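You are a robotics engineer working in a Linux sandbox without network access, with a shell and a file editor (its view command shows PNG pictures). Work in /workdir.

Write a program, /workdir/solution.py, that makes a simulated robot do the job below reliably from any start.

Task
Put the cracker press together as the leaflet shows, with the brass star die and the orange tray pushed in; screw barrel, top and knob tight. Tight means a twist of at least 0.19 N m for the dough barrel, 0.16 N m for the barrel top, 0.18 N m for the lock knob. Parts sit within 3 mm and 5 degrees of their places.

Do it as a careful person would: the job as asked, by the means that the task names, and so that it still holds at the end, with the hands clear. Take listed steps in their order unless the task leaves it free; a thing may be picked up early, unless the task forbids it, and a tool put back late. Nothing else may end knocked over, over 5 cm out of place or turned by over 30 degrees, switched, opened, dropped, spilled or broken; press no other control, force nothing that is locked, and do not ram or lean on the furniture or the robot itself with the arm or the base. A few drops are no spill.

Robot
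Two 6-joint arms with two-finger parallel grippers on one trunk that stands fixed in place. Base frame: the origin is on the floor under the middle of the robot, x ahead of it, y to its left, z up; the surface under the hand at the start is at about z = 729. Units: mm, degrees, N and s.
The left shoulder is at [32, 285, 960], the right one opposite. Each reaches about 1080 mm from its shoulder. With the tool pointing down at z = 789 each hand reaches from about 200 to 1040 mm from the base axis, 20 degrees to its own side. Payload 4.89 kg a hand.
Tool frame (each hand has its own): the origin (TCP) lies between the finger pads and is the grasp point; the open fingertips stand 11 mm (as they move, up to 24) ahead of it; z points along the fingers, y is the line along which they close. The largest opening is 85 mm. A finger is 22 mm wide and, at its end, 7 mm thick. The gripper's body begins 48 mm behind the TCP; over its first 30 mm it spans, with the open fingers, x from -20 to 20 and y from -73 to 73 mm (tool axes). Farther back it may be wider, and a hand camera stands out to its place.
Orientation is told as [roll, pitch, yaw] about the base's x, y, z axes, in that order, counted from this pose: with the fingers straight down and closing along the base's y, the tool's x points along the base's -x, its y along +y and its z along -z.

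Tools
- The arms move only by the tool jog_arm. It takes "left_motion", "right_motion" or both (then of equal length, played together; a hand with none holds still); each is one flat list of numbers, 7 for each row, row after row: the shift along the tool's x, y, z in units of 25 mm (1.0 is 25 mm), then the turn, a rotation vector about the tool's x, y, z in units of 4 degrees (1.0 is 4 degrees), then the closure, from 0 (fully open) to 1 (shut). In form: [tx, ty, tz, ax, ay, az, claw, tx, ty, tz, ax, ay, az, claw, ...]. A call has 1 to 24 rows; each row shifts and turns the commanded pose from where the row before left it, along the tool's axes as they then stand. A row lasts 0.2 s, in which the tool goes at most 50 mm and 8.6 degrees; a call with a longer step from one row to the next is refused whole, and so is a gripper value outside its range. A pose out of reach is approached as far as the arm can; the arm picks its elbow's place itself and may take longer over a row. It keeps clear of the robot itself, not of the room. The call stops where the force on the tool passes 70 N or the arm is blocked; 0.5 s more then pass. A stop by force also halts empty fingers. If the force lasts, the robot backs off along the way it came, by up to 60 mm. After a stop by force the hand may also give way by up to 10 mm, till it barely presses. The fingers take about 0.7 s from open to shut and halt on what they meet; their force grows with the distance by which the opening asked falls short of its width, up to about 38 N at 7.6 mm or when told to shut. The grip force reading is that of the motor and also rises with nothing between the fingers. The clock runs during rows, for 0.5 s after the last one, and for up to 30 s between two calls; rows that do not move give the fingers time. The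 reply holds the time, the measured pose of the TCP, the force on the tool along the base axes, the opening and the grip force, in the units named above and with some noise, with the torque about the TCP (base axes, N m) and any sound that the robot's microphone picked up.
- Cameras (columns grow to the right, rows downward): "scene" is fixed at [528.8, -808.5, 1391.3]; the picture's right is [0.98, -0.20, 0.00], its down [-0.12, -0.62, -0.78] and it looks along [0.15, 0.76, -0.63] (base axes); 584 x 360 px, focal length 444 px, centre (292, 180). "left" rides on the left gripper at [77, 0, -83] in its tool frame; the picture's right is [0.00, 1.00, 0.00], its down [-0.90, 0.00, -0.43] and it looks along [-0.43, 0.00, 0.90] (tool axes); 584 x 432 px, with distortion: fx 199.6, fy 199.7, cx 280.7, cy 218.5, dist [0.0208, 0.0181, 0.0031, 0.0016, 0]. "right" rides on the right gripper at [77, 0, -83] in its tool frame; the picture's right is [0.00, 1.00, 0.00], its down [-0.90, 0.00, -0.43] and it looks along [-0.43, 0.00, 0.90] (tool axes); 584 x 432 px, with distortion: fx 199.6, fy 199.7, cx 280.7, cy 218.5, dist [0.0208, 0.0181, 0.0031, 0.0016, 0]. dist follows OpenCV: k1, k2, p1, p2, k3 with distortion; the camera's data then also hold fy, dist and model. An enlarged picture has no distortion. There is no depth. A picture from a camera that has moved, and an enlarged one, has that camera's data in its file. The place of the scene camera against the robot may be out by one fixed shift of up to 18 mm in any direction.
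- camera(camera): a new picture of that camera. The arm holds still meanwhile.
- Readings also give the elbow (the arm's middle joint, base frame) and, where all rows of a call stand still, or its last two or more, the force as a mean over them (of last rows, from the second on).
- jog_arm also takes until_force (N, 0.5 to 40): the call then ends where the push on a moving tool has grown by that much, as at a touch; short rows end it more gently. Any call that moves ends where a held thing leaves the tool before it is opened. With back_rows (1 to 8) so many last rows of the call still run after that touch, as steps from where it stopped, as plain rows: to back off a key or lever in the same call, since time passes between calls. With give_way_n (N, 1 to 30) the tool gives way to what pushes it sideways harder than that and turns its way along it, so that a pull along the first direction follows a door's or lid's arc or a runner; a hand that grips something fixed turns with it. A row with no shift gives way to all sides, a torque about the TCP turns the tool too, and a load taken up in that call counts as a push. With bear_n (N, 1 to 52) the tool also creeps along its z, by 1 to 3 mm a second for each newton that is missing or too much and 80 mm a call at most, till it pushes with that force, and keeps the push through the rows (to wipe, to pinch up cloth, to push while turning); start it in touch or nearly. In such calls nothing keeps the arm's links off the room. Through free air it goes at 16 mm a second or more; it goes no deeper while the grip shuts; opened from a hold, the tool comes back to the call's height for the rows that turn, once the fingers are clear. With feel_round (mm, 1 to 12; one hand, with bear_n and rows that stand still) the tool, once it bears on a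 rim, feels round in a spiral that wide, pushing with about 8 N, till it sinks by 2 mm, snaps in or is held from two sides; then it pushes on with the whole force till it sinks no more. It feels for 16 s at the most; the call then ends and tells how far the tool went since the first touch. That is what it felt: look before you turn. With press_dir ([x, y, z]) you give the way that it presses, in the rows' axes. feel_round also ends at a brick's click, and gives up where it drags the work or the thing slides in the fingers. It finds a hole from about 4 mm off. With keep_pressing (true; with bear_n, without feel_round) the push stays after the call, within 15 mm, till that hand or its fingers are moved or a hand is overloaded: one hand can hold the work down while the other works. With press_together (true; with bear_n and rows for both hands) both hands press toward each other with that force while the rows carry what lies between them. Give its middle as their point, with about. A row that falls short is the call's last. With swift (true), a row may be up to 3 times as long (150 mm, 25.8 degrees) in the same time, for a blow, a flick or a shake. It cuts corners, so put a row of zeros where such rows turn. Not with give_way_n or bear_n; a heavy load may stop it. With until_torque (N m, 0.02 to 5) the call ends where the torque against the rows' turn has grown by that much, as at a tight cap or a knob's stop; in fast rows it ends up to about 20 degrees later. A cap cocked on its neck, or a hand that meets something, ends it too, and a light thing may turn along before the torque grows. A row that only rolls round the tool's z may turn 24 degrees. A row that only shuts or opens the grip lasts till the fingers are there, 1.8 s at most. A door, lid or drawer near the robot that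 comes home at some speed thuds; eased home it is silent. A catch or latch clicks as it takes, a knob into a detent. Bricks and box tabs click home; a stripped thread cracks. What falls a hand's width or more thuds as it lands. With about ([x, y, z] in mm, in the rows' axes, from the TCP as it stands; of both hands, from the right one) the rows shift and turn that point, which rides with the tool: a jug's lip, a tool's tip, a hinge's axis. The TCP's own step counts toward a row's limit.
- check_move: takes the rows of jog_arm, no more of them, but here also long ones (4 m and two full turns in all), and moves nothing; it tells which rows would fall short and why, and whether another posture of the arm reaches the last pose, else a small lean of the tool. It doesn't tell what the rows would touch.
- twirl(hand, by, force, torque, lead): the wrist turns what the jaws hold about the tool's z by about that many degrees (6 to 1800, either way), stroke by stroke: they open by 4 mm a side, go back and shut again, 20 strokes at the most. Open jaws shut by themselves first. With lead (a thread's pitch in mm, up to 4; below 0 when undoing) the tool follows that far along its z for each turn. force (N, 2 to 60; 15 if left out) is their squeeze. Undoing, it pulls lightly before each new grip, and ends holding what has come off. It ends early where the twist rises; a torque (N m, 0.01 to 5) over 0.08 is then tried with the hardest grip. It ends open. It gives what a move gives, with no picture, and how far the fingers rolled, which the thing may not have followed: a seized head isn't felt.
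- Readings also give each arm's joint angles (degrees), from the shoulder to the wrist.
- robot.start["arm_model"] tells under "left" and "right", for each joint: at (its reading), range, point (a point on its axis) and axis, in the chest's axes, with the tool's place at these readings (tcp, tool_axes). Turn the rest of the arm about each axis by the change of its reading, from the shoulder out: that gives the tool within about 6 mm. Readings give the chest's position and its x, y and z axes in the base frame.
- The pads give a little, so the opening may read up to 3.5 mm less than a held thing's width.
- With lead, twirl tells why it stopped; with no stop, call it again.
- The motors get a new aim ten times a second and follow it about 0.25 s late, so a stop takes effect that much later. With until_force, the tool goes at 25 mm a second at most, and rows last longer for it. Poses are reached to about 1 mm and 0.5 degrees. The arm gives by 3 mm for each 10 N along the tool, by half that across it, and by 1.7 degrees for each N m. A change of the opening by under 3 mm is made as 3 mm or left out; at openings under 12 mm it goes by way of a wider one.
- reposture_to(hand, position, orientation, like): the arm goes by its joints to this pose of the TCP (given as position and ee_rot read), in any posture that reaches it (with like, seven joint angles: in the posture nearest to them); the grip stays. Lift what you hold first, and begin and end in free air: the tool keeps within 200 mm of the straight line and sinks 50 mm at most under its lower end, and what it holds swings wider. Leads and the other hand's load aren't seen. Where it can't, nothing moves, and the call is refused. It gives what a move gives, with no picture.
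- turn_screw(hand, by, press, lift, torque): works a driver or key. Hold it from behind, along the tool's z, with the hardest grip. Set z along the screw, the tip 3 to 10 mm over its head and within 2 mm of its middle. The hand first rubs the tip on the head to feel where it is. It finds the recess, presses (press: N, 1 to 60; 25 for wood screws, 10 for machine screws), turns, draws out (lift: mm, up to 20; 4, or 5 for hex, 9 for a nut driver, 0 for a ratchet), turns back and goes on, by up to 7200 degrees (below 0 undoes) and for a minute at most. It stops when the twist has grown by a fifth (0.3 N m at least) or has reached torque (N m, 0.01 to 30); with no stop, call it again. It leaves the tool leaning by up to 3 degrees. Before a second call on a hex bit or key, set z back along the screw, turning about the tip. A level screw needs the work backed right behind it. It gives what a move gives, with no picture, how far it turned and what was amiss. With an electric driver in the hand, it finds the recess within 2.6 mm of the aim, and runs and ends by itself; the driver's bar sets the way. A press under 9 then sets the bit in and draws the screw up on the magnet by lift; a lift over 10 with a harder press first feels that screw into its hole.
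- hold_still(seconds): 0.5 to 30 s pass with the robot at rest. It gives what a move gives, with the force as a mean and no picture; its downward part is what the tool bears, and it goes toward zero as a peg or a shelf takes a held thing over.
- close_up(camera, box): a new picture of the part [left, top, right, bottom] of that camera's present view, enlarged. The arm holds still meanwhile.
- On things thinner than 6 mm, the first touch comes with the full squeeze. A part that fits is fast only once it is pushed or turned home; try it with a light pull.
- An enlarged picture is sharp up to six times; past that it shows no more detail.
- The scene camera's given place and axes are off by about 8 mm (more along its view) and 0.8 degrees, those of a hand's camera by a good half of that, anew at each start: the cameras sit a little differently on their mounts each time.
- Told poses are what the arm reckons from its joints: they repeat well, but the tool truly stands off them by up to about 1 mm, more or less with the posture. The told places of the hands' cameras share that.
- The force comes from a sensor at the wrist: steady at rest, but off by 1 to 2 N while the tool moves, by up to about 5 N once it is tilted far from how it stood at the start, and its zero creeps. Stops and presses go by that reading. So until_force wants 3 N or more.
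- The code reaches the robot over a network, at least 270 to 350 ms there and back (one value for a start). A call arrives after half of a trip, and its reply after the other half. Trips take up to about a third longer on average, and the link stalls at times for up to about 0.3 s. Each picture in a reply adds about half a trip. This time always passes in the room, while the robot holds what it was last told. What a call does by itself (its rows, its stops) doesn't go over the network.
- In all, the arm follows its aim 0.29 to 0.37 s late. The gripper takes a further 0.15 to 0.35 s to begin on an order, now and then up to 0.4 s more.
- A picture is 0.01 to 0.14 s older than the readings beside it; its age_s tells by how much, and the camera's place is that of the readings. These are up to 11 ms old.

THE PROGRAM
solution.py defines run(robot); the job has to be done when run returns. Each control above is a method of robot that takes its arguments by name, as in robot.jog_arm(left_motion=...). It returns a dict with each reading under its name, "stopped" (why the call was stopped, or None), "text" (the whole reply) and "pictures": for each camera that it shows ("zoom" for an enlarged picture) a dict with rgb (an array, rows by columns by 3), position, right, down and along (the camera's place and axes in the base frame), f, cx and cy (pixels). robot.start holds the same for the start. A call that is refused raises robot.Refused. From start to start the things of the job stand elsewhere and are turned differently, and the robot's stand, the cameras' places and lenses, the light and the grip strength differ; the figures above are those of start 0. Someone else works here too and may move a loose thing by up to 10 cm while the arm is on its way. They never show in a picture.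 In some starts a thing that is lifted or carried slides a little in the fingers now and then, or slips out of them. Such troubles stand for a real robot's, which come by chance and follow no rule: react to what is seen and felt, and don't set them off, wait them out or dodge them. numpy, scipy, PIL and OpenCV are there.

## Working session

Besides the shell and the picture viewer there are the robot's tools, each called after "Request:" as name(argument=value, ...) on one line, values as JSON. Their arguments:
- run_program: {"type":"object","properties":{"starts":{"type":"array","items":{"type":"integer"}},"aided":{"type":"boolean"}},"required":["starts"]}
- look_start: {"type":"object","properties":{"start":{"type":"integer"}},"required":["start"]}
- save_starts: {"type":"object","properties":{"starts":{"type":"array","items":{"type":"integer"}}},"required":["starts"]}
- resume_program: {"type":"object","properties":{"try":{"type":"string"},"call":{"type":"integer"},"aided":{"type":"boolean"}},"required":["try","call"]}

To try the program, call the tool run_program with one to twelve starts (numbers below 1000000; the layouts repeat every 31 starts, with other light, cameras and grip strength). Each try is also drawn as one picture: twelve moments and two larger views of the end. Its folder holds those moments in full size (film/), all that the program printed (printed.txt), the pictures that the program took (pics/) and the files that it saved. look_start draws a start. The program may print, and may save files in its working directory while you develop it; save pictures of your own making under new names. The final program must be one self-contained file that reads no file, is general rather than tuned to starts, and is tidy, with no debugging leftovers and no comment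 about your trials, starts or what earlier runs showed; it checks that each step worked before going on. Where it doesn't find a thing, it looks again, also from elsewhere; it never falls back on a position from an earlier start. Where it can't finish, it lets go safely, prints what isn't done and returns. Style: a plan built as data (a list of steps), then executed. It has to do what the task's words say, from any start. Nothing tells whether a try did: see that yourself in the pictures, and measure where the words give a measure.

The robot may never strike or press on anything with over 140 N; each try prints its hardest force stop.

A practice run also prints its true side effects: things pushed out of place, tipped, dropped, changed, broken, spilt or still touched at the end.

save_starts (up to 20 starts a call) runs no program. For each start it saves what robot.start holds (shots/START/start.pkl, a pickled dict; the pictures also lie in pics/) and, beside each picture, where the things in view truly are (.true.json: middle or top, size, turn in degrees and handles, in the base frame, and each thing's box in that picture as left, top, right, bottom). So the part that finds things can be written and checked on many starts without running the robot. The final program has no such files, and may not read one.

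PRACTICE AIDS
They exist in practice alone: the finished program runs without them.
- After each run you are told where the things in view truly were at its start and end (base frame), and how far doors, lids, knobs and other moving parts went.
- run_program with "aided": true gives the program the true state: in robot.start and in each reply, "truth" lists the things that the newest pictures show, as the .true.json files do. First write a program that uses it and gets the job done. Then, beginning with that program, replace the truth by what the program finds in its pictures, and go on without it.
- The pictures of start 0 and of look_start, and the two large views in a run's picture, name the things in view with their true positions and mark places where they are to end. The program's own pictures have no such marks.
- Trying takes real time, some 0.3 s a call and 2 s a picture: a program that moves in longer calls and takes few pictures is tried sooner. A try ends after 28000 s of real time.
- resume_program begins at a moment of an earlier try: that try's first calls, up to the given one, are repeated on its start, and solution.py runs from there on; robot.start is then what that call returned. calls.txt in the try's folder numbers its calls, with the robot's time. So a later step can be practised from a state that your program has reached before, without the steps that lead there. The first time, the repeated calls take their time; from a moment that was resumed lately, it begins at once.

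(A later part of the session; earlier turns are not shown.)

```bash
cd /workdir && cat src/03* src/04*
```

```text
# ------------------------------------------------------------------ things
# Each thing's frame has its origin under its axis and z up; the stand's front is its -y.

STAR = np.array([(r * np.cos(a), r * np.sin(a), 0) for r, a in zip([12.9, 5.3] * 6, np.radians(np.arange(0, 360, 30)))])
DIE = lathe((19.4, 0), (20, 0.6), (20, 12.4), (19.4, 13))
BOARD = Shape([block(100, 140, 0, 8)], spacing=8)
SHAPES = {
    "stand": Shape([block(70, 75, 2, 12, 2.6, 2.5, (0, -20)), block(66, 32, 70, 80), lathe((23.7, 80), (23.7, 91)),
                    block(43, 2.6, 12, 22, centre=(0, 41.6)),
                    *[lathe((9, 12), (9, 70), centre=(x, 0)) for x in (-56, 56)],
                    *[block(2, 54.3, 12, 16.5, centre=(x, -15.4)) for x in (-41.2, 41.2)]], spacing=4),
    "tray": Shape([Solid(38, 58.2, 7.5, [(3, 0), (1.6, 0.6), (1, 2), (0, 16.8), (0.4, 17.6), (1.2, 18)], (0, 0))],
                  [outline(35.3, 55.5, 4.8, 17.5)]),
    "top": Shape([lathe((27, 0), (27, 16)), lathe((11, 16), (11, 22))], [circle(6.4, 22)], [circle(22.5, 0)]),
    "star die": Shape([DIE], [STAR + 13 * Z], [STAR], spacing=1.5),
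    "handle": Shape([block(58, 12, 0, 16, 3.1, 3)], [outline(4.6, 4.6, 0, 16)], [outline(4.6, 4.6, 0, 0)]),
    "knob": Shape([lathe((9, 0), (9, 4)), lathe((13.8, 4), (13.8, 12), (13.3, 15), (8, 16.4), (1, 17))],
                  [], [circle(3.2, 0)], spacing=1.5),
    "left board": BOARD,
    "right board": BOARD,
    "leaflet": Shape([block(210, 148, -2, 0, centre=(0, 148))], spacing=10),
    "barrel": Shape([lathe((28, 0), (28, 22), (22, 26)), lathe((22, 26), (22, 100))],
                    [circle(19, 100)], [circle(24.5, 0)]),
    "plunger": Shape([lathe((18.2, 0), (18.2, 13)), lathe((6, 13), (6, 104)), block(4, 4, 104, 118),
                      lathe((3, 118), (3, 131))]),
    "ribbon die": Shape([DIE], [outline(11, 0.8, 0, 13, (0, y)) for y in (-8, 0, 8)]),
}

# Colours as the logarithms of brightness, red over green and blue over green: their means and spreads.
WOOD = (4.55, 0.23, -0.35), (0.5, 0.06, 0.08)
TINTS = {
    "table": ((4.75, -0.08, 0.02), (0.6, 0.1, 0.1)),
    "stand": ((3.85, -0.57, -0.31), (0.6, 0.18, 0.13)),
    "tray": ((4.1, 0.43, -1.3), (0.9, 0.14, 0.35)),
    "top": ((4.0, 1.2, 0.04), (0.6, 0.3, 0.15)),
    "star die": ((3.95, 0.19, -0.9), (0.55, 0.11, 0.22)),
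    "handle": ((4.05, 0.39, -0.3), (0.45, 0.07, 0.08)),
    "knob": ((3.55, 0.0, 0.0), (0.35, 0.11, 0.11)),
    "left board": WOOD,
    "right board": WOOD,
    "leaflet": ((4.95, 0.03, -0.06), (0.5, 0.06, 0.06)),
    "barrel": ((4.6, 0.0, 0.0), (0.7, 0.13, 0.16)),
    "plunger": ((4.75, 0.04, -0.06), (0.6, 0.08, 0.1)),
    "ribbon die": ((4.45, -0.04, 0.05), (0.4, 0.1, 0.13)),
}
SHADE = np.array([0.87, 0.6, 0.5])   # what a hand's shadow leaves of a colour

# The tilts at which each thing may rest.
RESTS = {"stand": (0,), "tray": (0,), "top": (0, 18, 90, 160, 180), "star die": (0, 22, 90), "handle": (0, 90),
         "knob": (0, 40, 90, 156, 180), "left board": (0,), "right board": (0,), "leaflet": (60,),
         "barrel": (0, 94, 180), "plunger": (0, 28, 55, 76, 97), "ribbon die": (0, 22)}
FACING_ROBOT = 270   # the heading at which the leaflet can be read

# The turn about its axis that leaves each thing as it was; 1 for the round ones.
SYMMETRY = {"stand": 360, "tray": 180, "top": 1, "star die": 60, "handle": 180, "knob": 1, "left board": 180,
            "right board": 180, "leaflet": 360, "barrel": 1, "plunger": 1, "ribbon die": 180}


class Trouble(Exception):
    """Something went otherwise than planned; the step may be tried again."""


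class Thing:
    """A thing that lies on the table, or rides with a carrier: a hand or the stand."""

    def __init__(self, name):
        self.name, self.shape = name, SHAPES[name]
        self.views, self.fumbles = [], 0
        self.put(None)

    def put(self, pose, carrier=None):
        self.carrier, self.offset = carrier, inverse(carrier.pose) @ pose if carrier else pose

    @property
    def pose(self):
        return self.carrier.pose @ self.offset if self.carrier else self.offset

    @property
    def middle(self):
        return carry(self.pose, self.shape.middle)


class Cell:
    """The robot, its latest readings and what is known of the table."""

    def __init__(self, robot):
        self.robot = robot
        self.reading = robot.start
        self.lenses = robot.start["pictures"]
        self.arms = [Arm(self, "left"), Arm(self, "right")]
        self.driver = self.arms[1]
        self.things = {name: Thing(name) for name in SHAPES}
        self.stand = self.things["stand"]
        self.boards = [thing for thing in self.things.values() if thing.shape is BOARD]
        self.table, self.left_wall = 730.0, 520.0
        self.chance = np.random.default_rng(0)

    def call(self, control, **arguments):
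        reply = getattr(self.robot, control)(**arguments)
        if "left_position" in reply:
            self.reading = reply
        return reply

    def nearest_arm(self, point):
        return min(self.arms, key=lambda arm: arm.distance(point))

    def appoint_driver(self):
        """Leave the screwing to the other arm if that is clearly nearer to the press."""
        axis = place(self.stand.pose)
        if self.driver.other.distance(axis) < self.driver.distance(axis) - 2.5:
            self.driver = self.driver.other

    def obstacles(self, ignore=()):
        return [thing for thing in self.things.values() if thing.pose is not None and thing not in ignore
                and thing.carrier not in [*ignore, *self.arms]]

    def clearance(self, centres, radii, ignore=(), enough=60.0):
        """For each set of spheres, its distance to the table, the wall and the things, up to enough."""
        gaps = np.minimum(np.minimum(centres[..., 2] - self.table, self.left_wall - centres[..., 1]) - radii, enough)
        radii = np.broadcast_to(radii, gaps.shape)
        for thing in self.obstacles(ignore):
            near = ((centres - thing.middle) ** 2).sum(-1) < (thing.shape.radius + radii + enough) ** 2
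            if near.any():
                distance = thing.shape.distance(carry(inverse(thing.pose), centres[near]))
                gaps[near] = np.minimum(gaps[near], distance - radii[near])
        return gaps.min(-1)

# -------------------------------------------------------------------- arms

UPPER_ARM, FOREARM, WRIST_OFFSET, WRIST_LINK, TOOL_LENGTH = 425, 392, 134, 100, 242
ROLL_LIMIT = 170
WIDEST = 85
LIMB_RADII = (72,) * 8 + (100,) * 3
CAMERA = shift(77, 0, -83) @ turn(Y, -25.5) @ turn(Z, 90)


def fingertip(opening):
    """How far the fingertips stand ahead of the TCP."""
    return 11 + 54 * (np.sqrt(1 - ((opening / 2 - 5) / 57.15) ** 2) - 0.755)


def hand_spheres(opening):
    """Rows of x, y, z and radius that cover the gripper and, last, its camera, in the tool's frame."""
    pad, tip = opening / 2, fingertip(opening)
    finger = [(x, pad + y, tip - 0.5, 0.5) for x in (-10.5, 10.5) for y in (0.5, 7)]
    finger += [(x, pad + 3.8, tip - z, 3.8) for x in (-7.5, 0, 7.5) for z in (3.8, 10.5)]
    finger += [(x, pad + 6.5, tip - z, 6.5) for x in (-5, 5) for z in (19, 27, 35, 43)]
    bend = np.arcsin((pad - 5) / 57.15) - np.radians(34)
    knuckle, joint = np.array([30.6 + 32 * np.cos(bend), -83.4 - 32 * np.sin(bend)]), np.array([pad + 25, tip - 51])
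    finger += [(x, *p, 10) for x in (-6, 6) for p in [*np.linspace(knuckle, joint, 4), (pad + 15, tip - 44), (44, -82)]]
    finger += [(x, *p, 9) for x in (-12, 0, 12) for p in np.linspace((pad + 9, tip - 49), (18, -66), 3)]
    body = [(0, y, -69, 21.5) for y in (-20, 0, 20)] + [(0, y, -92, 33) for y in (-12, 12)]
    body += [(0, 0, -z, 43) for z in (128, 160, 195)] + [(0, 0, -245, 60), (0, 0, -275, 58)]
    body += [(-40, 0, -92, 25), (-40, 0, -112, 25), (55, 0, -115, 18), (83, 0, -98, 26)]
    return np.array(finger + [(x, -y, z, r) for x, y, z, r in finger] + body, float)


HANDS = np.array([hand_spheres(opening) for opening in range(WIDEST + 1)])


def in_rows(start, end):
    """The poses that divide a step so that no row turns farther than a row may."""
    step = motion(start, end)
    count = int(length(step[3:]) / (8.3 if length(step[:5]) > 1e-5 else 23.5)) + 1
    return [start @ nudge(step * (k + 1) / count) for k in range(count)]


class Posture:
    """How an arm stands for each of some TCP places and tool directions, with its elbow up."""

    def __init__(self, arm, points, axes):
        self.wrist = points - TOOL_LENGTH * axes
        x, y, _ = (self.wrist - arm.base).T
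        bearing = np.arctan2(y, x) - np.arcsin(np.clip(arm.inward * WRIST_OFFSET / np.hypot(x, y), -1, 1))
        out = np.c_[np.cos(bearing), np.sin(bearing), 0 * x]
        across = np.cross(Z, out)
        self.link = unit(np.cross(axes, across))
        self.knuckle = self.wrist - WRIST_LINK * self.link
        self.cuff = self.knuckle - arm.inward * WRIST_OFFSET * across
        span = np.linalg.norm(self.cuff - arm.base, axis=1, keepdims=True)
        along = (self.cuff - arm.base) / span
        part = np.minimum((span ** 2 + UPPER_ARM ** 2 - FOREARM ** 2) / (2 * span), UPPER_ARM)
        self.elbow = arm.base + part * along + np.sqrt(UPPER_ARM ** 2 - part ** 2) * np.cross(along, across)
        self.stretch = span[:, 0] / (UPPER_ARM + FOREARM)
        self.fine = ((0.4 < self.stretch) & (self.stretch < 0.988) & (np.abs((axes * across).sum(1)) < 0.92)
                     & (self.link[:, 2] > -0.8) & ((self.link * out).sum(1) > 0.1))
        self.strain = ((self.stretch - np.clip(self.stretch, 0.47, 0.9)) / 0.02) ** 2

    def rolls(self, poses):
        """The angle of the last joint for tool poses with these places and directions."""
        x = poses[:, :3, 0]
        return np.degrees(np.arctan2((np.cross(x, self.link) * poses[:, :3, 2]).sum(1), -(x * self.link).sum(1)))

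    def spheres(self):
        """Centres of spheres that cover the wrist, the forearm and, last, the room that the robot keeps round them."""
        wrist = [self.knuckle, (self.knuckle + self.wrist) / 2, (self.knuckle + self.cuff) / 2]
        forearm = [self.cuff + k * (self.elbow - self.cuff) for k in (0, 0.15, 0.3, 0.5, 0.7)]
        return np.stack(wrist + forearm + [self.wrist + k * (self.elbow - self.wrist) for k in (0.25, 0.45, 0.65)], 1)


class Arm:
    def __init__(self, cell, side):
        self.cell, self.side = cell, side
        self.inward = -1 if side == "left" else 1
        self.base = np.add(cell.reading["chest position"], (60, -420 * self.inward, 0))
        self.opening = min(self.read("width"), WIDEST)
        self.aim = self.pose
        self.mount, self.cast = np.zeros(6), np.zeros(3)
        self.load, self.span = None, 0

    def read(self, name):
        return np.array(self.cell.reading[f"{self.side}_{name}"], float)

    @property
    def pose(self):
        pose = shift(self.read("position"))
        pose[:3, :3] = Rotation.from_euler("xyz", self.read("ee_rot"), degrees=True).as_matrix()
        return pose @ turn(Y, 180)

    @property
    def other(self):
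        return next(arm for arm in self.cell.arms if arm is not self)

    def distance(self, points):
        return np.linalg.norm((points - self.base)[..., :2], axis=-1)

    def bearing(self, point):
        return heading(point - self.base)

    def posture(self, poses):
        return Posture(self, poses[:, :3, 3], poses[:, :3, 2])

    def roll(self, pose):
        return float(self.posture(pose[None]).rolls(pose[None])[0])

    def spheres(self, poses, opening=None):
        """Centres (one set for each pose) and radii of spheres that cover the hand and the forearm."""
        hands = HANDS[np.clip(np.round(self.read("width") if opening is None else opening), 0, WIDEST).astype(int)]
        limb = self.posture(poses).spheres()
        return np.concatenate([carry(poses, hands[..., :3]), limb], 1), np.r_[HANDS[0, :, 3], LIMB_RADII]

    def clearance(self, poses, opening=None, ignore=()):
        """For each pose, the room that the arm has from the table, the things on it and the other arm."""
        centres, radii = self.spheres(poses, opening)
        room = self.cell.clearance(centres, 1.1 * radii, ignore)
        return room if self.other in ignore else np.minimum(room, self.apart(poses, self.other.pose[None]))

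    def apart(self, poses, others):
        """For each pose, how near the arm comes to the other arm in any of some poses."""
        (mine, radii), (theirs, _) = self.spheres(poses), self.other.spheres(others)
        big = radii > 9.5
        gaps = cdist(mine[:, big].reshape(-1, 3), theirs[:, big].reshape(-1, 3)) - np.tile(radii[big], len(others))
        return (gaps.min(1).reshape(len(poses), -1) - radii[big]).min(1)

    def cheapest(self, poses, costs, room, standoff=0, claimed=None):
        """The cheapest pose in reach, also from a standoff, that has room, also from the other arm's claimed poses."""
        posture, before = self.posture(poses), self.posture(poses @ shift(0, 0, -standoff))
        usable = np.flatnonzero(posture.fine & before.fine & (np.abs(posture.rolls(poses)) < ROLL_LIMIT))
        usable = usable[np.argsort((costs + posture.strain)[usable])]
        for k in range(0, len(usable), 40):
            some = poses[usable[k:k + 40]]
            free = (self.clearance(some) > room) & (claimed is None or self.apart(some, claimed) > room / 2)
            if free.any():
                return some[free][0]
        return None

    def sweep(self, waypoints, step, angle):
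        """Poses one row apart through waypoints of place, tool direction and roll, eased at both ends."""
        w = np.array([np.r_[point, axis, roll] for point, axis, roll in waypoints])
        rows = [max(length(b[:3] - a[:3]) / step, 1e-3,
                    (1.3 * angle_between(a[3:6], b[3:6]) + abs(b[6] - a[6]) + 0.1 * length(b[:2] - a[:2])) / angle)
                for a, b in zip(w, w[1:])]
        marks = np.r_[0, np.cumsum(rows)]
        pace = np.r_[0.3, 0.65, np.ones(max(int(marks[-1]) - 1, 0)), 0.65, 0.3, 0.1]
        w = np.array([np.interp(np.cumsum(pace) / pace.sum() * marks[-1], marks, column) for column in w.T]).T
        axes, rolls = unit(w[:, 3:6]), np.radians(w[:, 6:])
        link = Posture(self, w[:, :3], axes).link
        x = -np.cos(rolls) * link - np.sin(rolls) * np.cross(axes, link)
        poses = np.tile(np.eye(4), (len(w), 1, 1))
        poses[:, :3] = np.stack([x, np.cross(axes, x), axes, w[:, :3]], 2)
        return poses

    def waypoint(self, pose, height=0.0, draw=0.0):
        """A pose as a waypoint: raised to a height, and drawn toward the shoulder as told or as the reach demands."""
        point = place(pose)
        if height or draw:
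            point[2] = max(point[2], height)
            points = point + np.arange(draw, draw + 250, 10)[:, None] * unit((self.base - point) * (1, 1, 0))
            point = points[np.argmax(Posture(self, points, np.tile(pose[:3, 2], (len(points), 1))).stretch < 0.965)]
        return point, pose[:3, 2], self.roll(pose)

    def route(self, goal):
        """The best of some ways to a pose: short, in reach and well clear of everything."""
        step, angle = (22, 6) if self.load else (30, 7)
        ends = self.waypoint(self.aim), self.waypoint(goal)
        heights = [max(self.aim[2, 3], goal[2, 3])] + [self.cell.table + h for h in (150, 220, 290, 360, 430)]
        ways = [[]] + [[self.waypoint(self.aim, h, a), self.waypoint(goal, h, b)]
                       for h in heights for a, b in ((0, 0), (90, 0), (0, 90), (170, 170), (-90, -40))]
        options = sorted((self.sweep([ends[0], *way, ends[1]], step, angle) for way in ways), key=len)
        best, least = None, np.inf
        for poses in options:
            if len(poses) < least and self.posture(poses).fine[1:].all():
                room = self.clearance(poses)
                if self.load:
                    skin = carry(poses @ self.load.offset, self.load.shape.skin)
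                    room = np.minimum(room, self.cell.clearance(skin, 0))
                cost = len(poses) + ((np.maximum(50 - room, 0) / 20) ** 3).sum()
                if cost < least and room.min() > min(8, room[0] - 1, room[-1] - 1):
                    best, least = poses, cost
        if best is None:
            raise Trouble(f"the {self.side} arm finds no free way")
        return best

    def play(self, poses, **options):
        """Run the tool through poses, one a row; returns why it stopped early, if it did."""
        poses = [pose for pair in zip([self.aim, *poses], poses) for pose in in_rows(*pair)]
        for k in range(0, len(poses), 24):
            aims = [self.aim, *poses[k:k + 24]]
            rows = [[*motion(*pair) / (25, 25, 25, 4, 4, 4), 1 - self.opening / WIDEST] for pair in zip(aims, aims[1:])]
            rows = {f"{self.side}_motion": np.round(rows, 5).ravel().tolist()}
            reply = self.cell.call("jog_arm", **rows, **options)
            error, hindered = motion(aims[-1], self.pose), "out of reach" in reply["text"]
            if reply["stopped"] or hindered or "bear_n" in options:
                self.aim = self.pose
            else:
                self.aim = aims[-1] @ nudge(0.3 * error)
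            if self.load and self.read("width") < max(self.span - 4, 0.4 * self.span):
                raise Trouble(f"the {self.unload().name} slipped out of the fingers")
            if reply["stopped"]:
                return reply["stopped"]
            if hindered and length(error[:3]) > 8:
                raise Trouble(f"the {self.side} arm fell short of its aim")
        return None

    def travel(self, goal):
        """Go to a pose through free air."""
        stopped = self.play(self.route(goal))
        if stopped or length(place(self.pose) - place(goal)) > 12:
            raise Trouble(f"the {self.side} arm did not get through: {stopped or 'it fell short'}")

    def glide(self, goal, speed=60.0, **options):
        """Go straight to a pose near by, at a speed in mm a second."""
        return self.play(self.sweep([self.waypoint(self.aim), self.waypoint(goal)], 0.2 * speed, 4), **options)

    def spin(self, angle, rate=22.5, **options):
        """Roll the tool about its z, by at most rate degrees a row."""
        angles = np.linspace(0, angle, int(abs(angle) / rate) + 2)[1:]
        return self.play([self.aim @ turn(Z, a) for a in angles], **options)

    def park(self):
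        rest = pointing_down((430, -335 * self.inward, 1080))
        if length(place(rest) - place(self.pose)) > 20:
            self.travel(rest)

    def grip(self, opening):
        self.opening = np.clip(opening, 0, WIDEST)
        self.play([self.aim])

    def clasp(self, thing, width, excess=0):
        """Shut the fingers with their whole force on a thing that has a width, or up to an excess more."""
        self.grip(width - 9)
        if not width - 3.5 < self.read("width") < width + 2.5 + excess:
            raise Trouble(f"the fingers did not close squarely on the {thing.name}")
        self.span = min(self.read("width"), width)

    def unload(self):
        thing, self.load = self.load, None
        thing.put(thing.pose)
        return thing

    def face(self, point, direction, distance, roll=None, room=35, claimed=None):
        """Bring the camera to look at a point as nearly as may be along a direction and from a distance."""
        sight = CAMERA @ turn(X, 16)
        sides = [unit(np.cross(direction, carry(turn(Z, a), X))) for a in range(10, 370, 45)]
        directions = [direction] + [carry(turn(side, lean), direction) for side in sides for lean in (12, 25, 40)]
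        spins = np.array([turn(Z, a) @ inverse(sight) for a in range(0, 360, 15)])
        poses, costs = [], []
        for d, farther in itertools.product(directions, (1, 1.2, 1.5)):
            poses.append(shift(point) @ swing(Z, d) @ shift(0, 0, -distance * farther) @ spins)
            costs += [angle_between(d, direction) + 60 * (farther - 1)] * len(spins)
        poses = np.concatenate(poses)
        rolls = self.posture(poses).rolls(poses)
        costs += 0.08 * np.abs(rolls - self.roll(self.aim)) if roll is None else 0.4 * np.abs(rolls - roll)
        goal = self.cheapest(poses, costs, room, 0, claimed)
        if goal is None:
            raise Trouble(f"the {self.side} camera finds no place to look from")
        self.travel(goal)

    def photograph(self, point, radius):
        """An enlarged picture of a ball round a point."""
        lens = self.cell.lenses[self.side]
        ball = carry(inverse(self.pose @ CAMERA), point) + radius * np.r_[np.eye(3), -np.eye(3)]
        spots = ball[:, :2] / np.maximum(ball[:, 2:], 20) * lens["f"] + (lens["cx"], lens["cy"])
        size = np.array(lens["rgb"].shape[1::-1])
        half = size / 2 * np.clip((np.ptp(spots, axis=0) / size).max(), 1 / 6, 1)
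        middle = np.clip((spots.min(0) + spots.max(0)) / 2, half, size - half)
        return self.enlarge(np.r_[middle - half, middle + half])

    def enlarge(self, box):
        reply = self.cell.call("close_up", camera=self.side, box=[int(v) for v in box])
        return View(reply["pictures"]["zoom"], self)
```

```bash
cd /workdir && cat src/05* src/06*
```

```text
# ------------------------------------------------------------------ vision

# How far a fit may take a pose: along x, y and z, and round them; for a carried thing, in its carrier's axes.
FREE = (20, 20, 20, 25, 25, 25)
LEVEL = (20, 20, 20, 0.01, 0.01, 25)
FLAT = (20, 20, 0.01, 0.01, 0.01, 25)
SHIFTING = (3, 3, 3, 0.01, 0.01, 0.01)
FIXED = (0.01,) * 6
SETTLED = (20, 20, 20, 0.3, 0.3, 1)
HELD = (4, 4, 4, 0.5, 1.5, 0.5)
SLIDING = (20, 4, 20, 0.5, 25, 0.5)


def sample(image, spots):
    """The image at an array of (column, row) spots."""
    spots = np.asarray(spots, np.float32)
    flat = np.resize(spots, (spots.size // 2000 + 1, 1000, 2))
    values = cv2.remap(image, flat, None, cv2.INTER_LINEAR, borderMode=cv2.BORDER_REPLICATE)
    return values.reshape(-1, 3)[:spots.size // 2].reshape(*spots.shape[:-1], 3)


class View:
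    """An undistorted picture from a hand's camera."""

    def __init__(self, picture, arm):
        self.arm = arm
        self.f, self.centre = picture["f"], np.array([picture["cx"], picture["cy"]]) - 0.5
        self.told = shift(picture["position"])
        self.told[:3, :3] = Rotation.from_matrix(np.c_[picture["right"], picture["down"], picture["along"]]).as_matrix()
        r, g, b = cv2.split(np.log(cv2.GaussianBlur(np.asarray(picture["rgb"], np.float32), (0, 0), 0.9) + 8))
        self.tones = cv2.merge([(r + g + b) / 3, r - g, b - g])
        self.size = np.array(r.shape[::-1])
        self.faint = max(0.008, 2 * np.median(np.linalg.norm(np.diff(self.tones[::9], axis=1), axis=2)))
        arms = [a.spheres(a.pose[None]) for a in arm.cell.arms]
        arms = np.vstack([np.c_[centres[0], radii + 1.5] for centres, radii in arms])
        self.arms = arms[carry(inverse(self.told), arms[:, :3])[:, 2] > arms[:, 3]]
        self.doubt = 0.6
        self.adjust(np.zeros(2))

    def adjust(self, drift):
        """Set the camera's pose from its mount and from how far this one picture is taken to be off sideways."""
        self.camera = self.told @ nudge(self.arm.mount) @ shift(*drift, 0)

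    def anchor(self):
        """Keep the camera where the latest fit has put it."""
        self.told, self.doubt = self.camera @ inverse(nudge(self.arm.mount)), 0.05

    def scale(self, point):
        """Pixels to the mm at a point."""
        return self.f / max(carry(inverse(self.camera), point)[2], 20)

    def project(self, points):
        local = carry(inverse(self.camera), points)
        return local[..., :2] / np.maximum(local[..., 2:], 1) * self.f + self.centre

    def frames(self, spots, margin=-3):
        return ((spots > -margin) & (spots < self.size + margin - 1)).all(-1)

    def shows(self, points, thing=None):
        """Which points are in the picture and hidden neither by an arm nor by any other thing."""
        shown = self.frames(self.project(points))
        eye, points = place(self.camera), points[shown]
        rays, centres = unit(points - eye), self.arms[:, :3] - eye
        along = rays @ centres.T
        nearest = np.minimum(along, np.linalg.norm(points - eye, axis=1)[:, None])
        clear = ((centres ** 2).sum(1) + nearest * (nearest - 2 * along) > self.arms[:, 3] ** 2).all(1)
        for other in self.arm.cell.things.values():
            if other is not thing and other.pose is not None and other.shape is not BOARD:
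                near = clear & (np.linalg.norm(np.cross(rays, other.middle - eye), axis=1) < other.shape.radius)
                if near.any():
                    local = carry(inverse(other.pose), np.vstack([eye, points[near]]))
                    clear[near] = ~other.shape.crossed(local[1:], local[0] - local[1:], -1.2)
        shown[shown] = clear
        return shown

    def likeness(self, name, tones, lights=(1,)):
        """How much tones look like a thing in any of some lights, from 0 to 1."""
        mean, spread = np.array(TINTS[name])
        misfits = [((((tones - self.arm.cast) / light - mean) / spread) ** 2).sum(-1) for light in lights]
        return np.exp(-0.5 * np.min(misfits, 0))

    def ridges(self, slack):
        """For eight directions, a map of how clear an edge runs that way within slack pixels."""
        small = cv2.resize(self.tones, None, fx=2 / slack, fy=2 / slack, interpolation=cv2.INTER_AREA)
        down, right = np.gradient(small, axis=(0, 1))
        xx, xy, yy = [cv2.transform(a * b, np.ones((1, 3))) for a, b in ((right, right), (right, down), (down, down))]
        power = xx + yy + 1e-9
        maps = []
        for angle in np.radians(np.arange(0, 180, 22.5, dtype=np.float32)):
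            c, s = np.cos(angle), np.sin(angle)
            clear = np.maximum(4 * (s * s * xx - 2 * s * c * xy + c * c * yy) - 3 * power, 0) / (power + 0.035 ** 2)
            maps.append(cv2.blur(cv2.dilate(clear, np.ones((3, 3), np.uint8)), (3, 3)))
        return np.array(maps)


class Tracing:
    """The edges of a thing that one view would show, and the edges that the picture has near them."""

    def __init__(self, view, thing, pose):
        self.view, self.thing = view, thing
        shape = thing.shape
        index, out = shape.seen_from(carry(inverse(pose), place(view.camera)))
        weights = shape.share[index] * np.where(out.any(1), 1, 0.5)
        shown = view.shows(carry(pose, shape.points[index]), thing)
        self.points, self.tangents, self.out = shape.points[index[shown]], shape.tangents[index[shown]], out[shown]
        self.weights = weights[shown] / weights.sum()
        self.rim = self.out.any(1)
        self.scale = view.scale(carry(pose, self.points.mean(0))) if shown.any() else 1
        self.sigma = np.hypot(0.8, 0.3 * self.scale)

    def measure(self, pose, reach):
        """Find the four likeliest edges within reach mm across each sample, and how the samples move with the pose."""
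        view, points = self.view, carry(pose, self.points)
        spots = view.project(points)
        along = unit(view.project(carry(pose, self.points + 0.1 * self.tangents)) - spots)
        across = along[:, ::-1] * (-1, 1)
        across[((view.project(carry(pose, self.points + self.out)) - spots) * across).sum(1) < 0] *= -1
        span = int(np.clip(reach * self.scale, 3, 50)) + 3
        lines = spots[:, None] + np.arange(-span, span + 1)[:, None] * across[:, None]
        aside = np.clip(0.6 * self.scale, 1.3, 4)
        strips = sample(view.tones, [lines + k * aside * along[:, None] for k in (-1, 0, 1)])
        tones = strips.mean(0)
        slope = np.linalg.norm(np.diff(tones, axis=1), axis=2)
        skew = (strips[2] - strips[0]) / (2 * aside)
        peak, skew = slope[:, 2:-2], ((skew[:, 2:-3] + skew[:, 3:-2]) ** 2).sum(2)
        clear = (peak >= slope[:, 1:-3]) * (peak > slope[:, 3:-1]) * peak ** 2 / (peak ** 2 + skew + view.faint ** 2)
        rise = np.diff(np.log(slope + 1e-4) + (tones[:, 1:, 0] + tones[:, :-1, 0]) / 2, axis=1)
        before, after = rise[:, 1:-2], rise[:, 2:-1]
        fraction = np.clip((before + after) / np.maximum(before - after, 0.05) / 2, -1.5, 1.5)
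        offsets = np.arange(2.5 - span, span - 2) + fraction
        like = np.sqrt(view.likeness(self.thing.name, tones, (1, SHADE)))
        apt = np.where(self.rim[:, None], (0.15 + like[:, :-5]) * (1 - 0.6 * like[:, 5:]), 0.6) * clear * peak ** 0.3
        best = np.argsort(-apt, axis=1)[:, :4]
        self.offsets, self.clear, self.apt = (np.take_along_axis(a, best, 1) for a in (offsets, clear, apt))
        self.inner, self.across = like[:, span - 3], across
        local = carry(inverse(view.camera), points)
        pull = np.c_[across, -(across * local[:, :2]).sum(1) / local[:, 2]] * view.f / local[:, 2:]
        self.by_camera = -np.c_[pull, np.radians(np.cross(local, pull))]
        pull = pull @ view.camera[:3, :3].T
        self.by_pose = np.c_[pull, np.radians(np.cross(points - carry(pose, self.thing.shape.middle), pull))]

    def targets(self, expected, reach):
        """Where each sample's edge likely lies, given where it is expected, and the weight that this deserves."""
        sigma = max(self.sigma, 0.5 * reach * self.scale)
        odds = self.apt * np.exp(-0.5 * ((self.offsets - expected[:, None]) / sigma) ** 2) + 1e-12
        total = odds.sum(1)
        return (odds * self.offsets).sum(1) / total, 20 * self.weights * total / (total + 0.1) / (self.sigma * sigma)

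    def agreement(self):
        """The shares of the edges that are found in place, and of the outline that has the thing's colour."""
        found = (self.clear * np.exp(-0.25 * (self.offsets / self.sigma) ** 2)).max(1)
        weights = self.weights / ((self.across @ self.across.T) ** 4 @ self.weights + 0.05)
        return np.average(found, weights=weights), np.average(self.inner, weights=weights * self.rim + 1e-9)


def trace(thing, pose, views):
    middle = carry(pose, thing.shape.middle)
    tracings = [Tracing(view, thing, pose) for view in views
                if view.frames(view.project(middle), thing.shape.radius * view.scale(middle))]
    return [tracing for tracing in tracings if tracing.weights.sum() > 0.1]


def fit(thing, pose, views, leeway=FREE, reach=6.0, whole=0.25, calibrate=()):
    """Draw a pose to the edges within reach in the views, and with it the camera mounts of the arms to calibrate.

    Returns the pose and how well the views bear it out, from 0 to 1; for full marks
    one of them has to show the share whole of the thing's edges.
    """
    arms = list(calibrate)
    leeway = np.concatenate([leeway, *[(3, 3, 6, 0.5, 0.5, 0.5)] * len(arms), *[[view.doubt] * 2 for view in views]])
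    stiffness = np.diag(leeway ** -2.0)
    if thing.carrier:
        axes = np.kron(np.eye(2), thing.carrier.pose[:3, :3])
        stiffness[:6, :6] = axes @ stiffness[:6, :6] @ axes.T
    state = np.concatenate([np.zeros(6), *[arm.mount for arm in arms], np.zeros(2 * len(views))])
    mounts, drifts = state[6:6 + 6 * len(arms)].reshape(-1, 6), state[6 + 6 * len(arms):].reshape(-1, 2)
    for k, reach in enumerate(np.geomspace(reach, 0.6, 7)):
        for view, drift in zip(views, drifts):
            view.adjust(drift)
        if k in (0, 2, 5):
            tracings = trace(thing, pose, views)
        for tracing in tracings:
            tracing.measure(pose, reach)
        slopes = [np.hstack([t.by_pose, *[t.by_camera * (arm is t.view.arm) for arm in arms],
                             *[t.by_camera[:, :2] * (view is t.view) for view in views]]) for t in tracings]
        step = np.zeros(len(state))
        for narrowing in (1, 0.9, 0.8, 0.7, 0.6):
            matrix, vector = stiffness.copy(), -stiffness @ state
            for tracing, slope in zip(tracings, slopes):
                targets, weights = tracing.targets(slope @ step, reach * narrowing)
                matrix += slope.T @ (slope * weights[:, None])
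                vector += slope.T @ (targets * weights)
            step = np.linalg.solve(matrix, vector)
        state += step
        pose = nudge(step[:6], carry(pose, thing.shape.middle)) @ pose
        for arm, mount in zip(arms, mounts):
            arm.mount = mount.copy()
    shares = np.array([tracing.weights.sum() for tracing in tracings])
    edges, colour = shares @ np.reshape([tracing.agreement() for tracing in tracings], (-1, 2)) / (shares.sum() + 0.02)
    return pose, edges * min(1, 0.2 + 1.6 * colour) * min(1, shares.max(initial=0) / whole)


def best_fit(thing, poses, views, leeway=FREE, reach=6.0, whole=0.25):
    """The best fit from several poses; in doubt the thing is taken to be upright."""
    fits = [fit(thing, pose, views, leeway, reach, whole) for pose in poses]
    return max(fits, key=lambda found: found[1] - 0.003 * np.sqrt(tilt(found[0])), default=(None, 0))


def twins(thing, pose):
    """A pose, and those that could be mistaken for it."""
    middle = thing.shape.middle
    poses = [pose]
    if 3 < tilt(pose) < 50:
        poses.append(swing(pose[:3, 2], Z, carry(pose, middle)) @ pose)
    if 180 in RESTS[thing.name]:
        poses.append(pose @ turn(X, 180, middle))
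    if thing.name == "stand":
        poses.append(pose @ turn(Z, 180))
    if thing.name == "handle":
        poses += [pose @ turn(X, angle, middle) for angle in (-60, -30, 30, 60, 90)]
    if thing.name == "star die":
        poses += [pose @ turn(Z, angle) for angle in (-20, 20)]
    return poses


def ground(cell, thing, low, high, pitch):
    """A grid of points between two corners of the table, each on what a thing would rest on there."""
    grid = np.moveaxis(np.mgrid[low[0]:high[0]:pitch, low[1]:high[1]:pitch, 0:1], 0, -1)[:, :, 0] + cell.table * Z
    levels = np.full(grid.shape[:2], BOARD.height / 2)
    for solid in cell.stand.shape.solids[:2] if thing.name in FITTINGS else ():
        top = solid.corners[:, 2].max()
        levels[solid.distance(carry(inverse(cell.stand.pose), grid + top * Z)) < 1] = top
    return grid + levels[..., None] * Z


def likely_spots(thing, views, grid, pitch):
    """The points of a grid where the views show a thing's colour and are not blank."""
    votes, voters = np.zeros((2, *grid.shape[:2]))
    window = (int(max(3, 1.5 * thing.shape.radius / pitch)),) * 2
    for view in views:
        spots = view.project(grid)
        tones, framed = sample(view.tones, spots), view.frames(spots)
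        contrast = np.maximum(cv2.blur(tones ** 2, window) - cv2.blur(tones, window) ** 2, 0).sum(2)
        votes += framed * view.likeness(thing.name, tones) * np.minimum(contrast / 0.006, 1)
        voters += framed
    votes = ndimage.gaussian_filter(votes / (voters + 0.3), 0.5 * thing.shape.solids[0].corners[:, 1].std() / pitch)
    likely = votes > 0.25 * votes.max()
    return grid[likely], votes[likely] / (votes.max() + 1e-9)


def outline_scores(view, ridges, shape, turns, spots):
    """For each spot of a shape's first solid and each turn about that, how much of its outline lies on edges."""
    points = shape.points - shape.solids[0].middle
    eyes = (place(view.camera) - spots.mean(0)) @ turns
    a, b = (eyes @ side.T > (points * side).sum(1) for side in (shape.left, shape.right))
    running = np.cumsum(shape.share * np.where(a != b, 1, 0.5 * (shape.sharp & a)), axis=1)
    index = np.array([np.searchsorted(row, row[-1] * np.arange(0.01, 1, 0.02)) for row in running])
    points, tangents = points[index] @ turns.swapaxes(1, 2), shape.tangents[index] @ turns.swapaxes(1, 2)
    along = view.project(points + spots.mean(0) + tangents) - view.project(points + spots.mean(0))
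    way = np.round(np.arctan2(along[..., 1], along[..., 0]) * 8 / np.pi).astype(int) % 8
    local, origins = (np.float32(v @ view.camera[:3, :3]) for v in (points, spots - place(view.camera)))
    x, y, z = (local[..., k] + origins[:, k, None, None] for k in range(3))
    small = ridges.shape[2] / view.size[0]
    column, row = (np.clip(v / z * float(view.f * small) + float((c + 0.5) * small + 1), 0, n + 1).astype(np.int32)
                   for v, c, n in zip((x, y), view.centre, ridges.shape[:0:-1]))
    return np.pad(ridges, ((0, 0), (1, 1), (1, 1)), constant_values=0.2)[way, row, column].mean(2)


def guesses(thing, views, low, high, pitch):
    """Rough poses of a thing that rests somewhere between two corners of the table, the likeliest first."""
    shape, cell = thing.shape, views[0].arm.cell
    anchor = shape.solids[0].middle
    ridges = functools.cache(lambda v: v.ridges(max(2, 0.8 * pitch * v.scale(np.r_[(low + high) / 2, cell.table]))))
    found = []
    for rest in RESTS[thing.name]:
        yaws = np.arange(0, 360 if rest % 180 else SYMMETRY[thing.name], np.clip(600 / shape.radius, 3, 20))
        if thing.name == "leaflet":
            yaws = yaws[np.abs(yaws - FACING_ROBOT) < 45]
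        turns = np.array([turn(Z, yaw) @ turn(X, rest) for yaw in yaws])
        height = -carry(turns[0], shape.corners - anchor)[:, 2].min()
        spots, votes = likely_spots(thing, views, ground(cell, thing, low, high, pitch) + height * Z, pitch)
        patches = (spots[:, :2] - low) // 140 @ (1, 100)
        for patch in np.unique(patches):
            some = spots[patches == patch]
            nearest = sorted(views, key=lambda v: np.abs(v.project(some.mean(0)) / v.size - 0.5).max())[:3]
            scores = np.mean([outline_scores(v, ridges(v), shape, turns[:, :3, :3], some) for v in nearest], 0)
            found += zip(scores.max(1) * votes[patches == patch] ** 0.2, some, turns[scores.argmax(1)])
    chosen = []
    for _, spot, turned in sorted(found, key=lambda guess: -guess[0])[:500]:
        pose = shift(spot) @ turned @ shift(-anchor)
        new = all(length(carry(pose - other, shape.middle)) > 2.5 * pitch
                  or angle_between(pose[:3, 2], other[:3, 2]) > 25 for other in chosen)
        if new and (shape is BOARD or cell.clearance(carry(pose, shape.skin), 0, [thing]) > -8):
            chosen.append(pose)
            yield pose


def search(thing, views, low, high, leeway=FREE):
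    """The best pose of a thing between two corners of the table, and how well the views bear it out."""
    pitch = np.clip(thing.shape.radius / 10, 3, 8)
    for view in views:
        view.adjust(np.zeros(2))
    rough = guesses(thing, views, np.asarray(low, float), np.asarray(high, float), pitch)
    pose, _ = best_fit(thing, list(itertools.islice(rough, 6)), views, leeway, 1.6 * pitch, 0.7)
    return best_fit(thing, [] if pose is None else twins(thing, pose), views, leeway, 4, 0.7)


# ----------------------------------------------------------------- finding

CREDIBLE = 0.45


def scan_table(arm, outward=0):
    """Pictures of an arm's half of the table, or of a stretch that far out from it."""
    arm.other.park()
    size = np.tile(arm.cell.lenses[arm.side]["rgb"].shape[1::-1], 2)
    views = []
    for x, y, lean in (640, 310, 14), (770, 260, 25), (770, 40, 25), (640, 90, 14):
        station = (x, -arm.inward * (y + outward), 1090) + arm.cell.chance.uniform(-15, 15, 3)
        arm.travel(pointing_down(station) @ turn(Y, -lean))
        views += [arm.enlarge(size * (left, 0, left + 0.55, 0.55)) for left in (0.035, 0.41)]
    return views


def look_round(arm, point, radius, distance, stations):
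    """Pictures of a ball from stations of bearing, lean and wrist roll, never twice from quite the same places."""
    arm.other.park()
    views = []
    for bearing, lean, *roll in stations:
        bearing += arm.bearing(point) + arm.cell.chance.uniform(-12, 12)
        arm.face(point, slant(bearing, lean), distance, *roll)
        views.append(arm.photograph(point, radius))
    return views


def leeway_of(thing):
    return LEVEL if thing.shape is BOARD or thing.name in ("stand", "leaflet") else FREE


def spot(thing, views, low, high):
    """Note where a thing is if the views show it between two corners of the table; tells whether they do."""
    pose, quality = search(thing, views, low, high, leeway_of(thing))
    if quality > 0.8 * CREDIBLE:
        thing.put(pose)
    return quality > 0.8 * CREDIBLE


def settle(cell, thing):
    """Bring a thing that is seen a little above or within its support to rest on it."""
    gap = cell.clearance(carry(thing.pose, thing.shape.points), 0, [thing])
    if abs(gap) < 4 and thing is not cell.stand:
        thing.put(shift(0, 0, -gap) @ thing.pose)


def work_area(cell):
    corners = np.vstack([carry(board.pose, BOARD.corners) for board in cell.boards])[:, :2]
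    return corners.min(0) - 130, (place(cell.things["leaflet"].pose)[0] + 60, corners[:, 1].max() + 130)


def calibrate(cell, scans):
    """Measure on the stand how each camera sits on its hand, and on the table how it renders colours."""
    stand, views = cell.stand, list(scans)
    for arm in reversed(cell.arms):
        stations = (0, 12, -150), (70, 35, -75), (0, 45, 0), (-70, 35, 75), (0, 12, 150)
        views += look_round(arm, stand.middle, 120, 300, stations)
    for reach in 10, 3:
        stand.put(fit(stand, stand.pose, views, LEVEL, reach, calibrate=cell.arms)[0])
    cell.table = stand.pose[2, 3]
    for arm in cell.arms:
        own = [view for view in views if view.arm is arm]
        tones = np.vstack([view.tones[::8, ::8].reshape(-1, 3) for view in own])
        arm.cast = (np.median(tones[own[0].likeness("table", tones) > 0.2], 0) - TINTS["table"][0]) * (0, 1, 1)
    if min(fit(stand, stand.pose, [view], FIXED, 2)[1] for view in views[len(scans):]) < 0.8 * CREDIBLE:
        raise Trouble("the views of the stand disagree")


def survey(cell):
    """Find everything on the table."""
    for arm in cell.arms:
        arm.mount, arm.cast = np.zeros(6), np.zeros(3)
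    views = [view for arm in cell.arms for view in scan_table(arm)]
    for thing in cell.things.values():
        thing.put(None)
    if not spot(cell.stand, views, (520, -480), (1080, 600)):
        raise Trouble("the stand is not to be seen")
    y = cell.stand.middle[1]
    areas = {"left board": ((520, y), (1080, 640)), "right board": ((520, -520), (1080, y)),
             "leaflet": ((960, y - 200), (1170, y + 200))}
    spot(cell.things["leaflet"], views, *areas["leaflet"])
    calibrate(cell, views)
    for name, area in areas.items():
        if not spot(cell.things[name], views, *area):
            raise Trouble(f"the {name} is not to be seen")
        settle(cell, cell.things[name])
    cell.left_wall = max(cell.left_wall, cell.things["left board"].middle[1] + 370)
    for thing in cell.things.values():
        if thing.pose is None:
            spot(thing, views, *work_area(cell))


def take_stock(cell):
    """Look the table over again for loose things that have been moved."""
    views = [view for arm in cell.arms for view in scan_table(arm)]
    for thing in cell.things.values():
        if thing.pose is None:
            spot(thing, views, *work_area(cell))
        elif not thing.carrier and fit(thing, thing.pose, views, SHIFTING, 4)[1] < 0.8 * CREDIBLE:
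            spot(thing, views, thing.middle[:2] - 140, thing.middle[:2] + 140)


def pin_down(thing, views):
    """The best pose of a thing near where it is thought to be, and how well the views bear it out."""
    leeway, poses = leeway_of(thing), twins(thing, thing.pose)
    if leeway is FREE:
        poses += itertools.islice(guesses(thing, views, thing.middle[:2] - 21, thing.middle[:2] + 22, 3), 6)
    pose, _ = best_fit(thing, poses, views, leeway, 5 + thing.shape.radius / 15)
    pose, quality = best_fit(thing, poses + twins(thing, pose), views, leeway, 2.5)
    upright = swing(pose[:3, 2], np.copysign(Z, pose[2, 2]), carry(pose, thing.shape.middle)) @ pose
    rival = fit(thing, upright, views, LEVEL, 2.5)
    return rival if abs(wrap(tilt(pose), 180)) < 8 and rival[1] > quality - 0.05 else (pose, quality)


def study(cell, thing):
    """Measure a thing from close by where it is thought to be; tells whether it is there."""
    if thing.pose is None:
        return False
    size = thing.shape.radius
    thing.views = look_round(cell.nearest_arm(thing.middle), thing.middle, size + 18, 190 + size, [(-55, 35), (55, 35)])
    pose, quality = pin_down(thing, thing.views)
    if quality > CREDIBLE:
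        thing.put(pose)
    return quality > CREDIBLE


def seek_nearby(cell, thing):
    if thing.pose is None:
        return False
    point = np.r_[thing.middle[:2], cell.table]
    views = look_round(cell.nearest_arm(point), point, 170, 400, [(-70, 30), (0, 15), (70, 30)])
    return spot(thing, views, point[:2] - 140, point[:2] + 140)


def seek_everywhere(cell, thing):
    return spot(thing, [view for arm in cell.arms for view in scan_table(arm)], *work_area(cell))


def seek_afar(cell, thing):
    low, high = work_area(cell)
    return spot(thing, scan_table(cell.arms[1], 380), low - (0, 380), (high[0], low[1]))


def locate(cell, thing):
    """Measure where a thing is now, looking farther and farther from where it last was."""
    searches = seek_nearby, seek_everywhere, seek_afar
    if not (study(cell, thing) or any(seek(cell, thing) and study(cell, thing) for seek in searches)):
        raise Trouble(f"the {thing.name} is not to be found")
```

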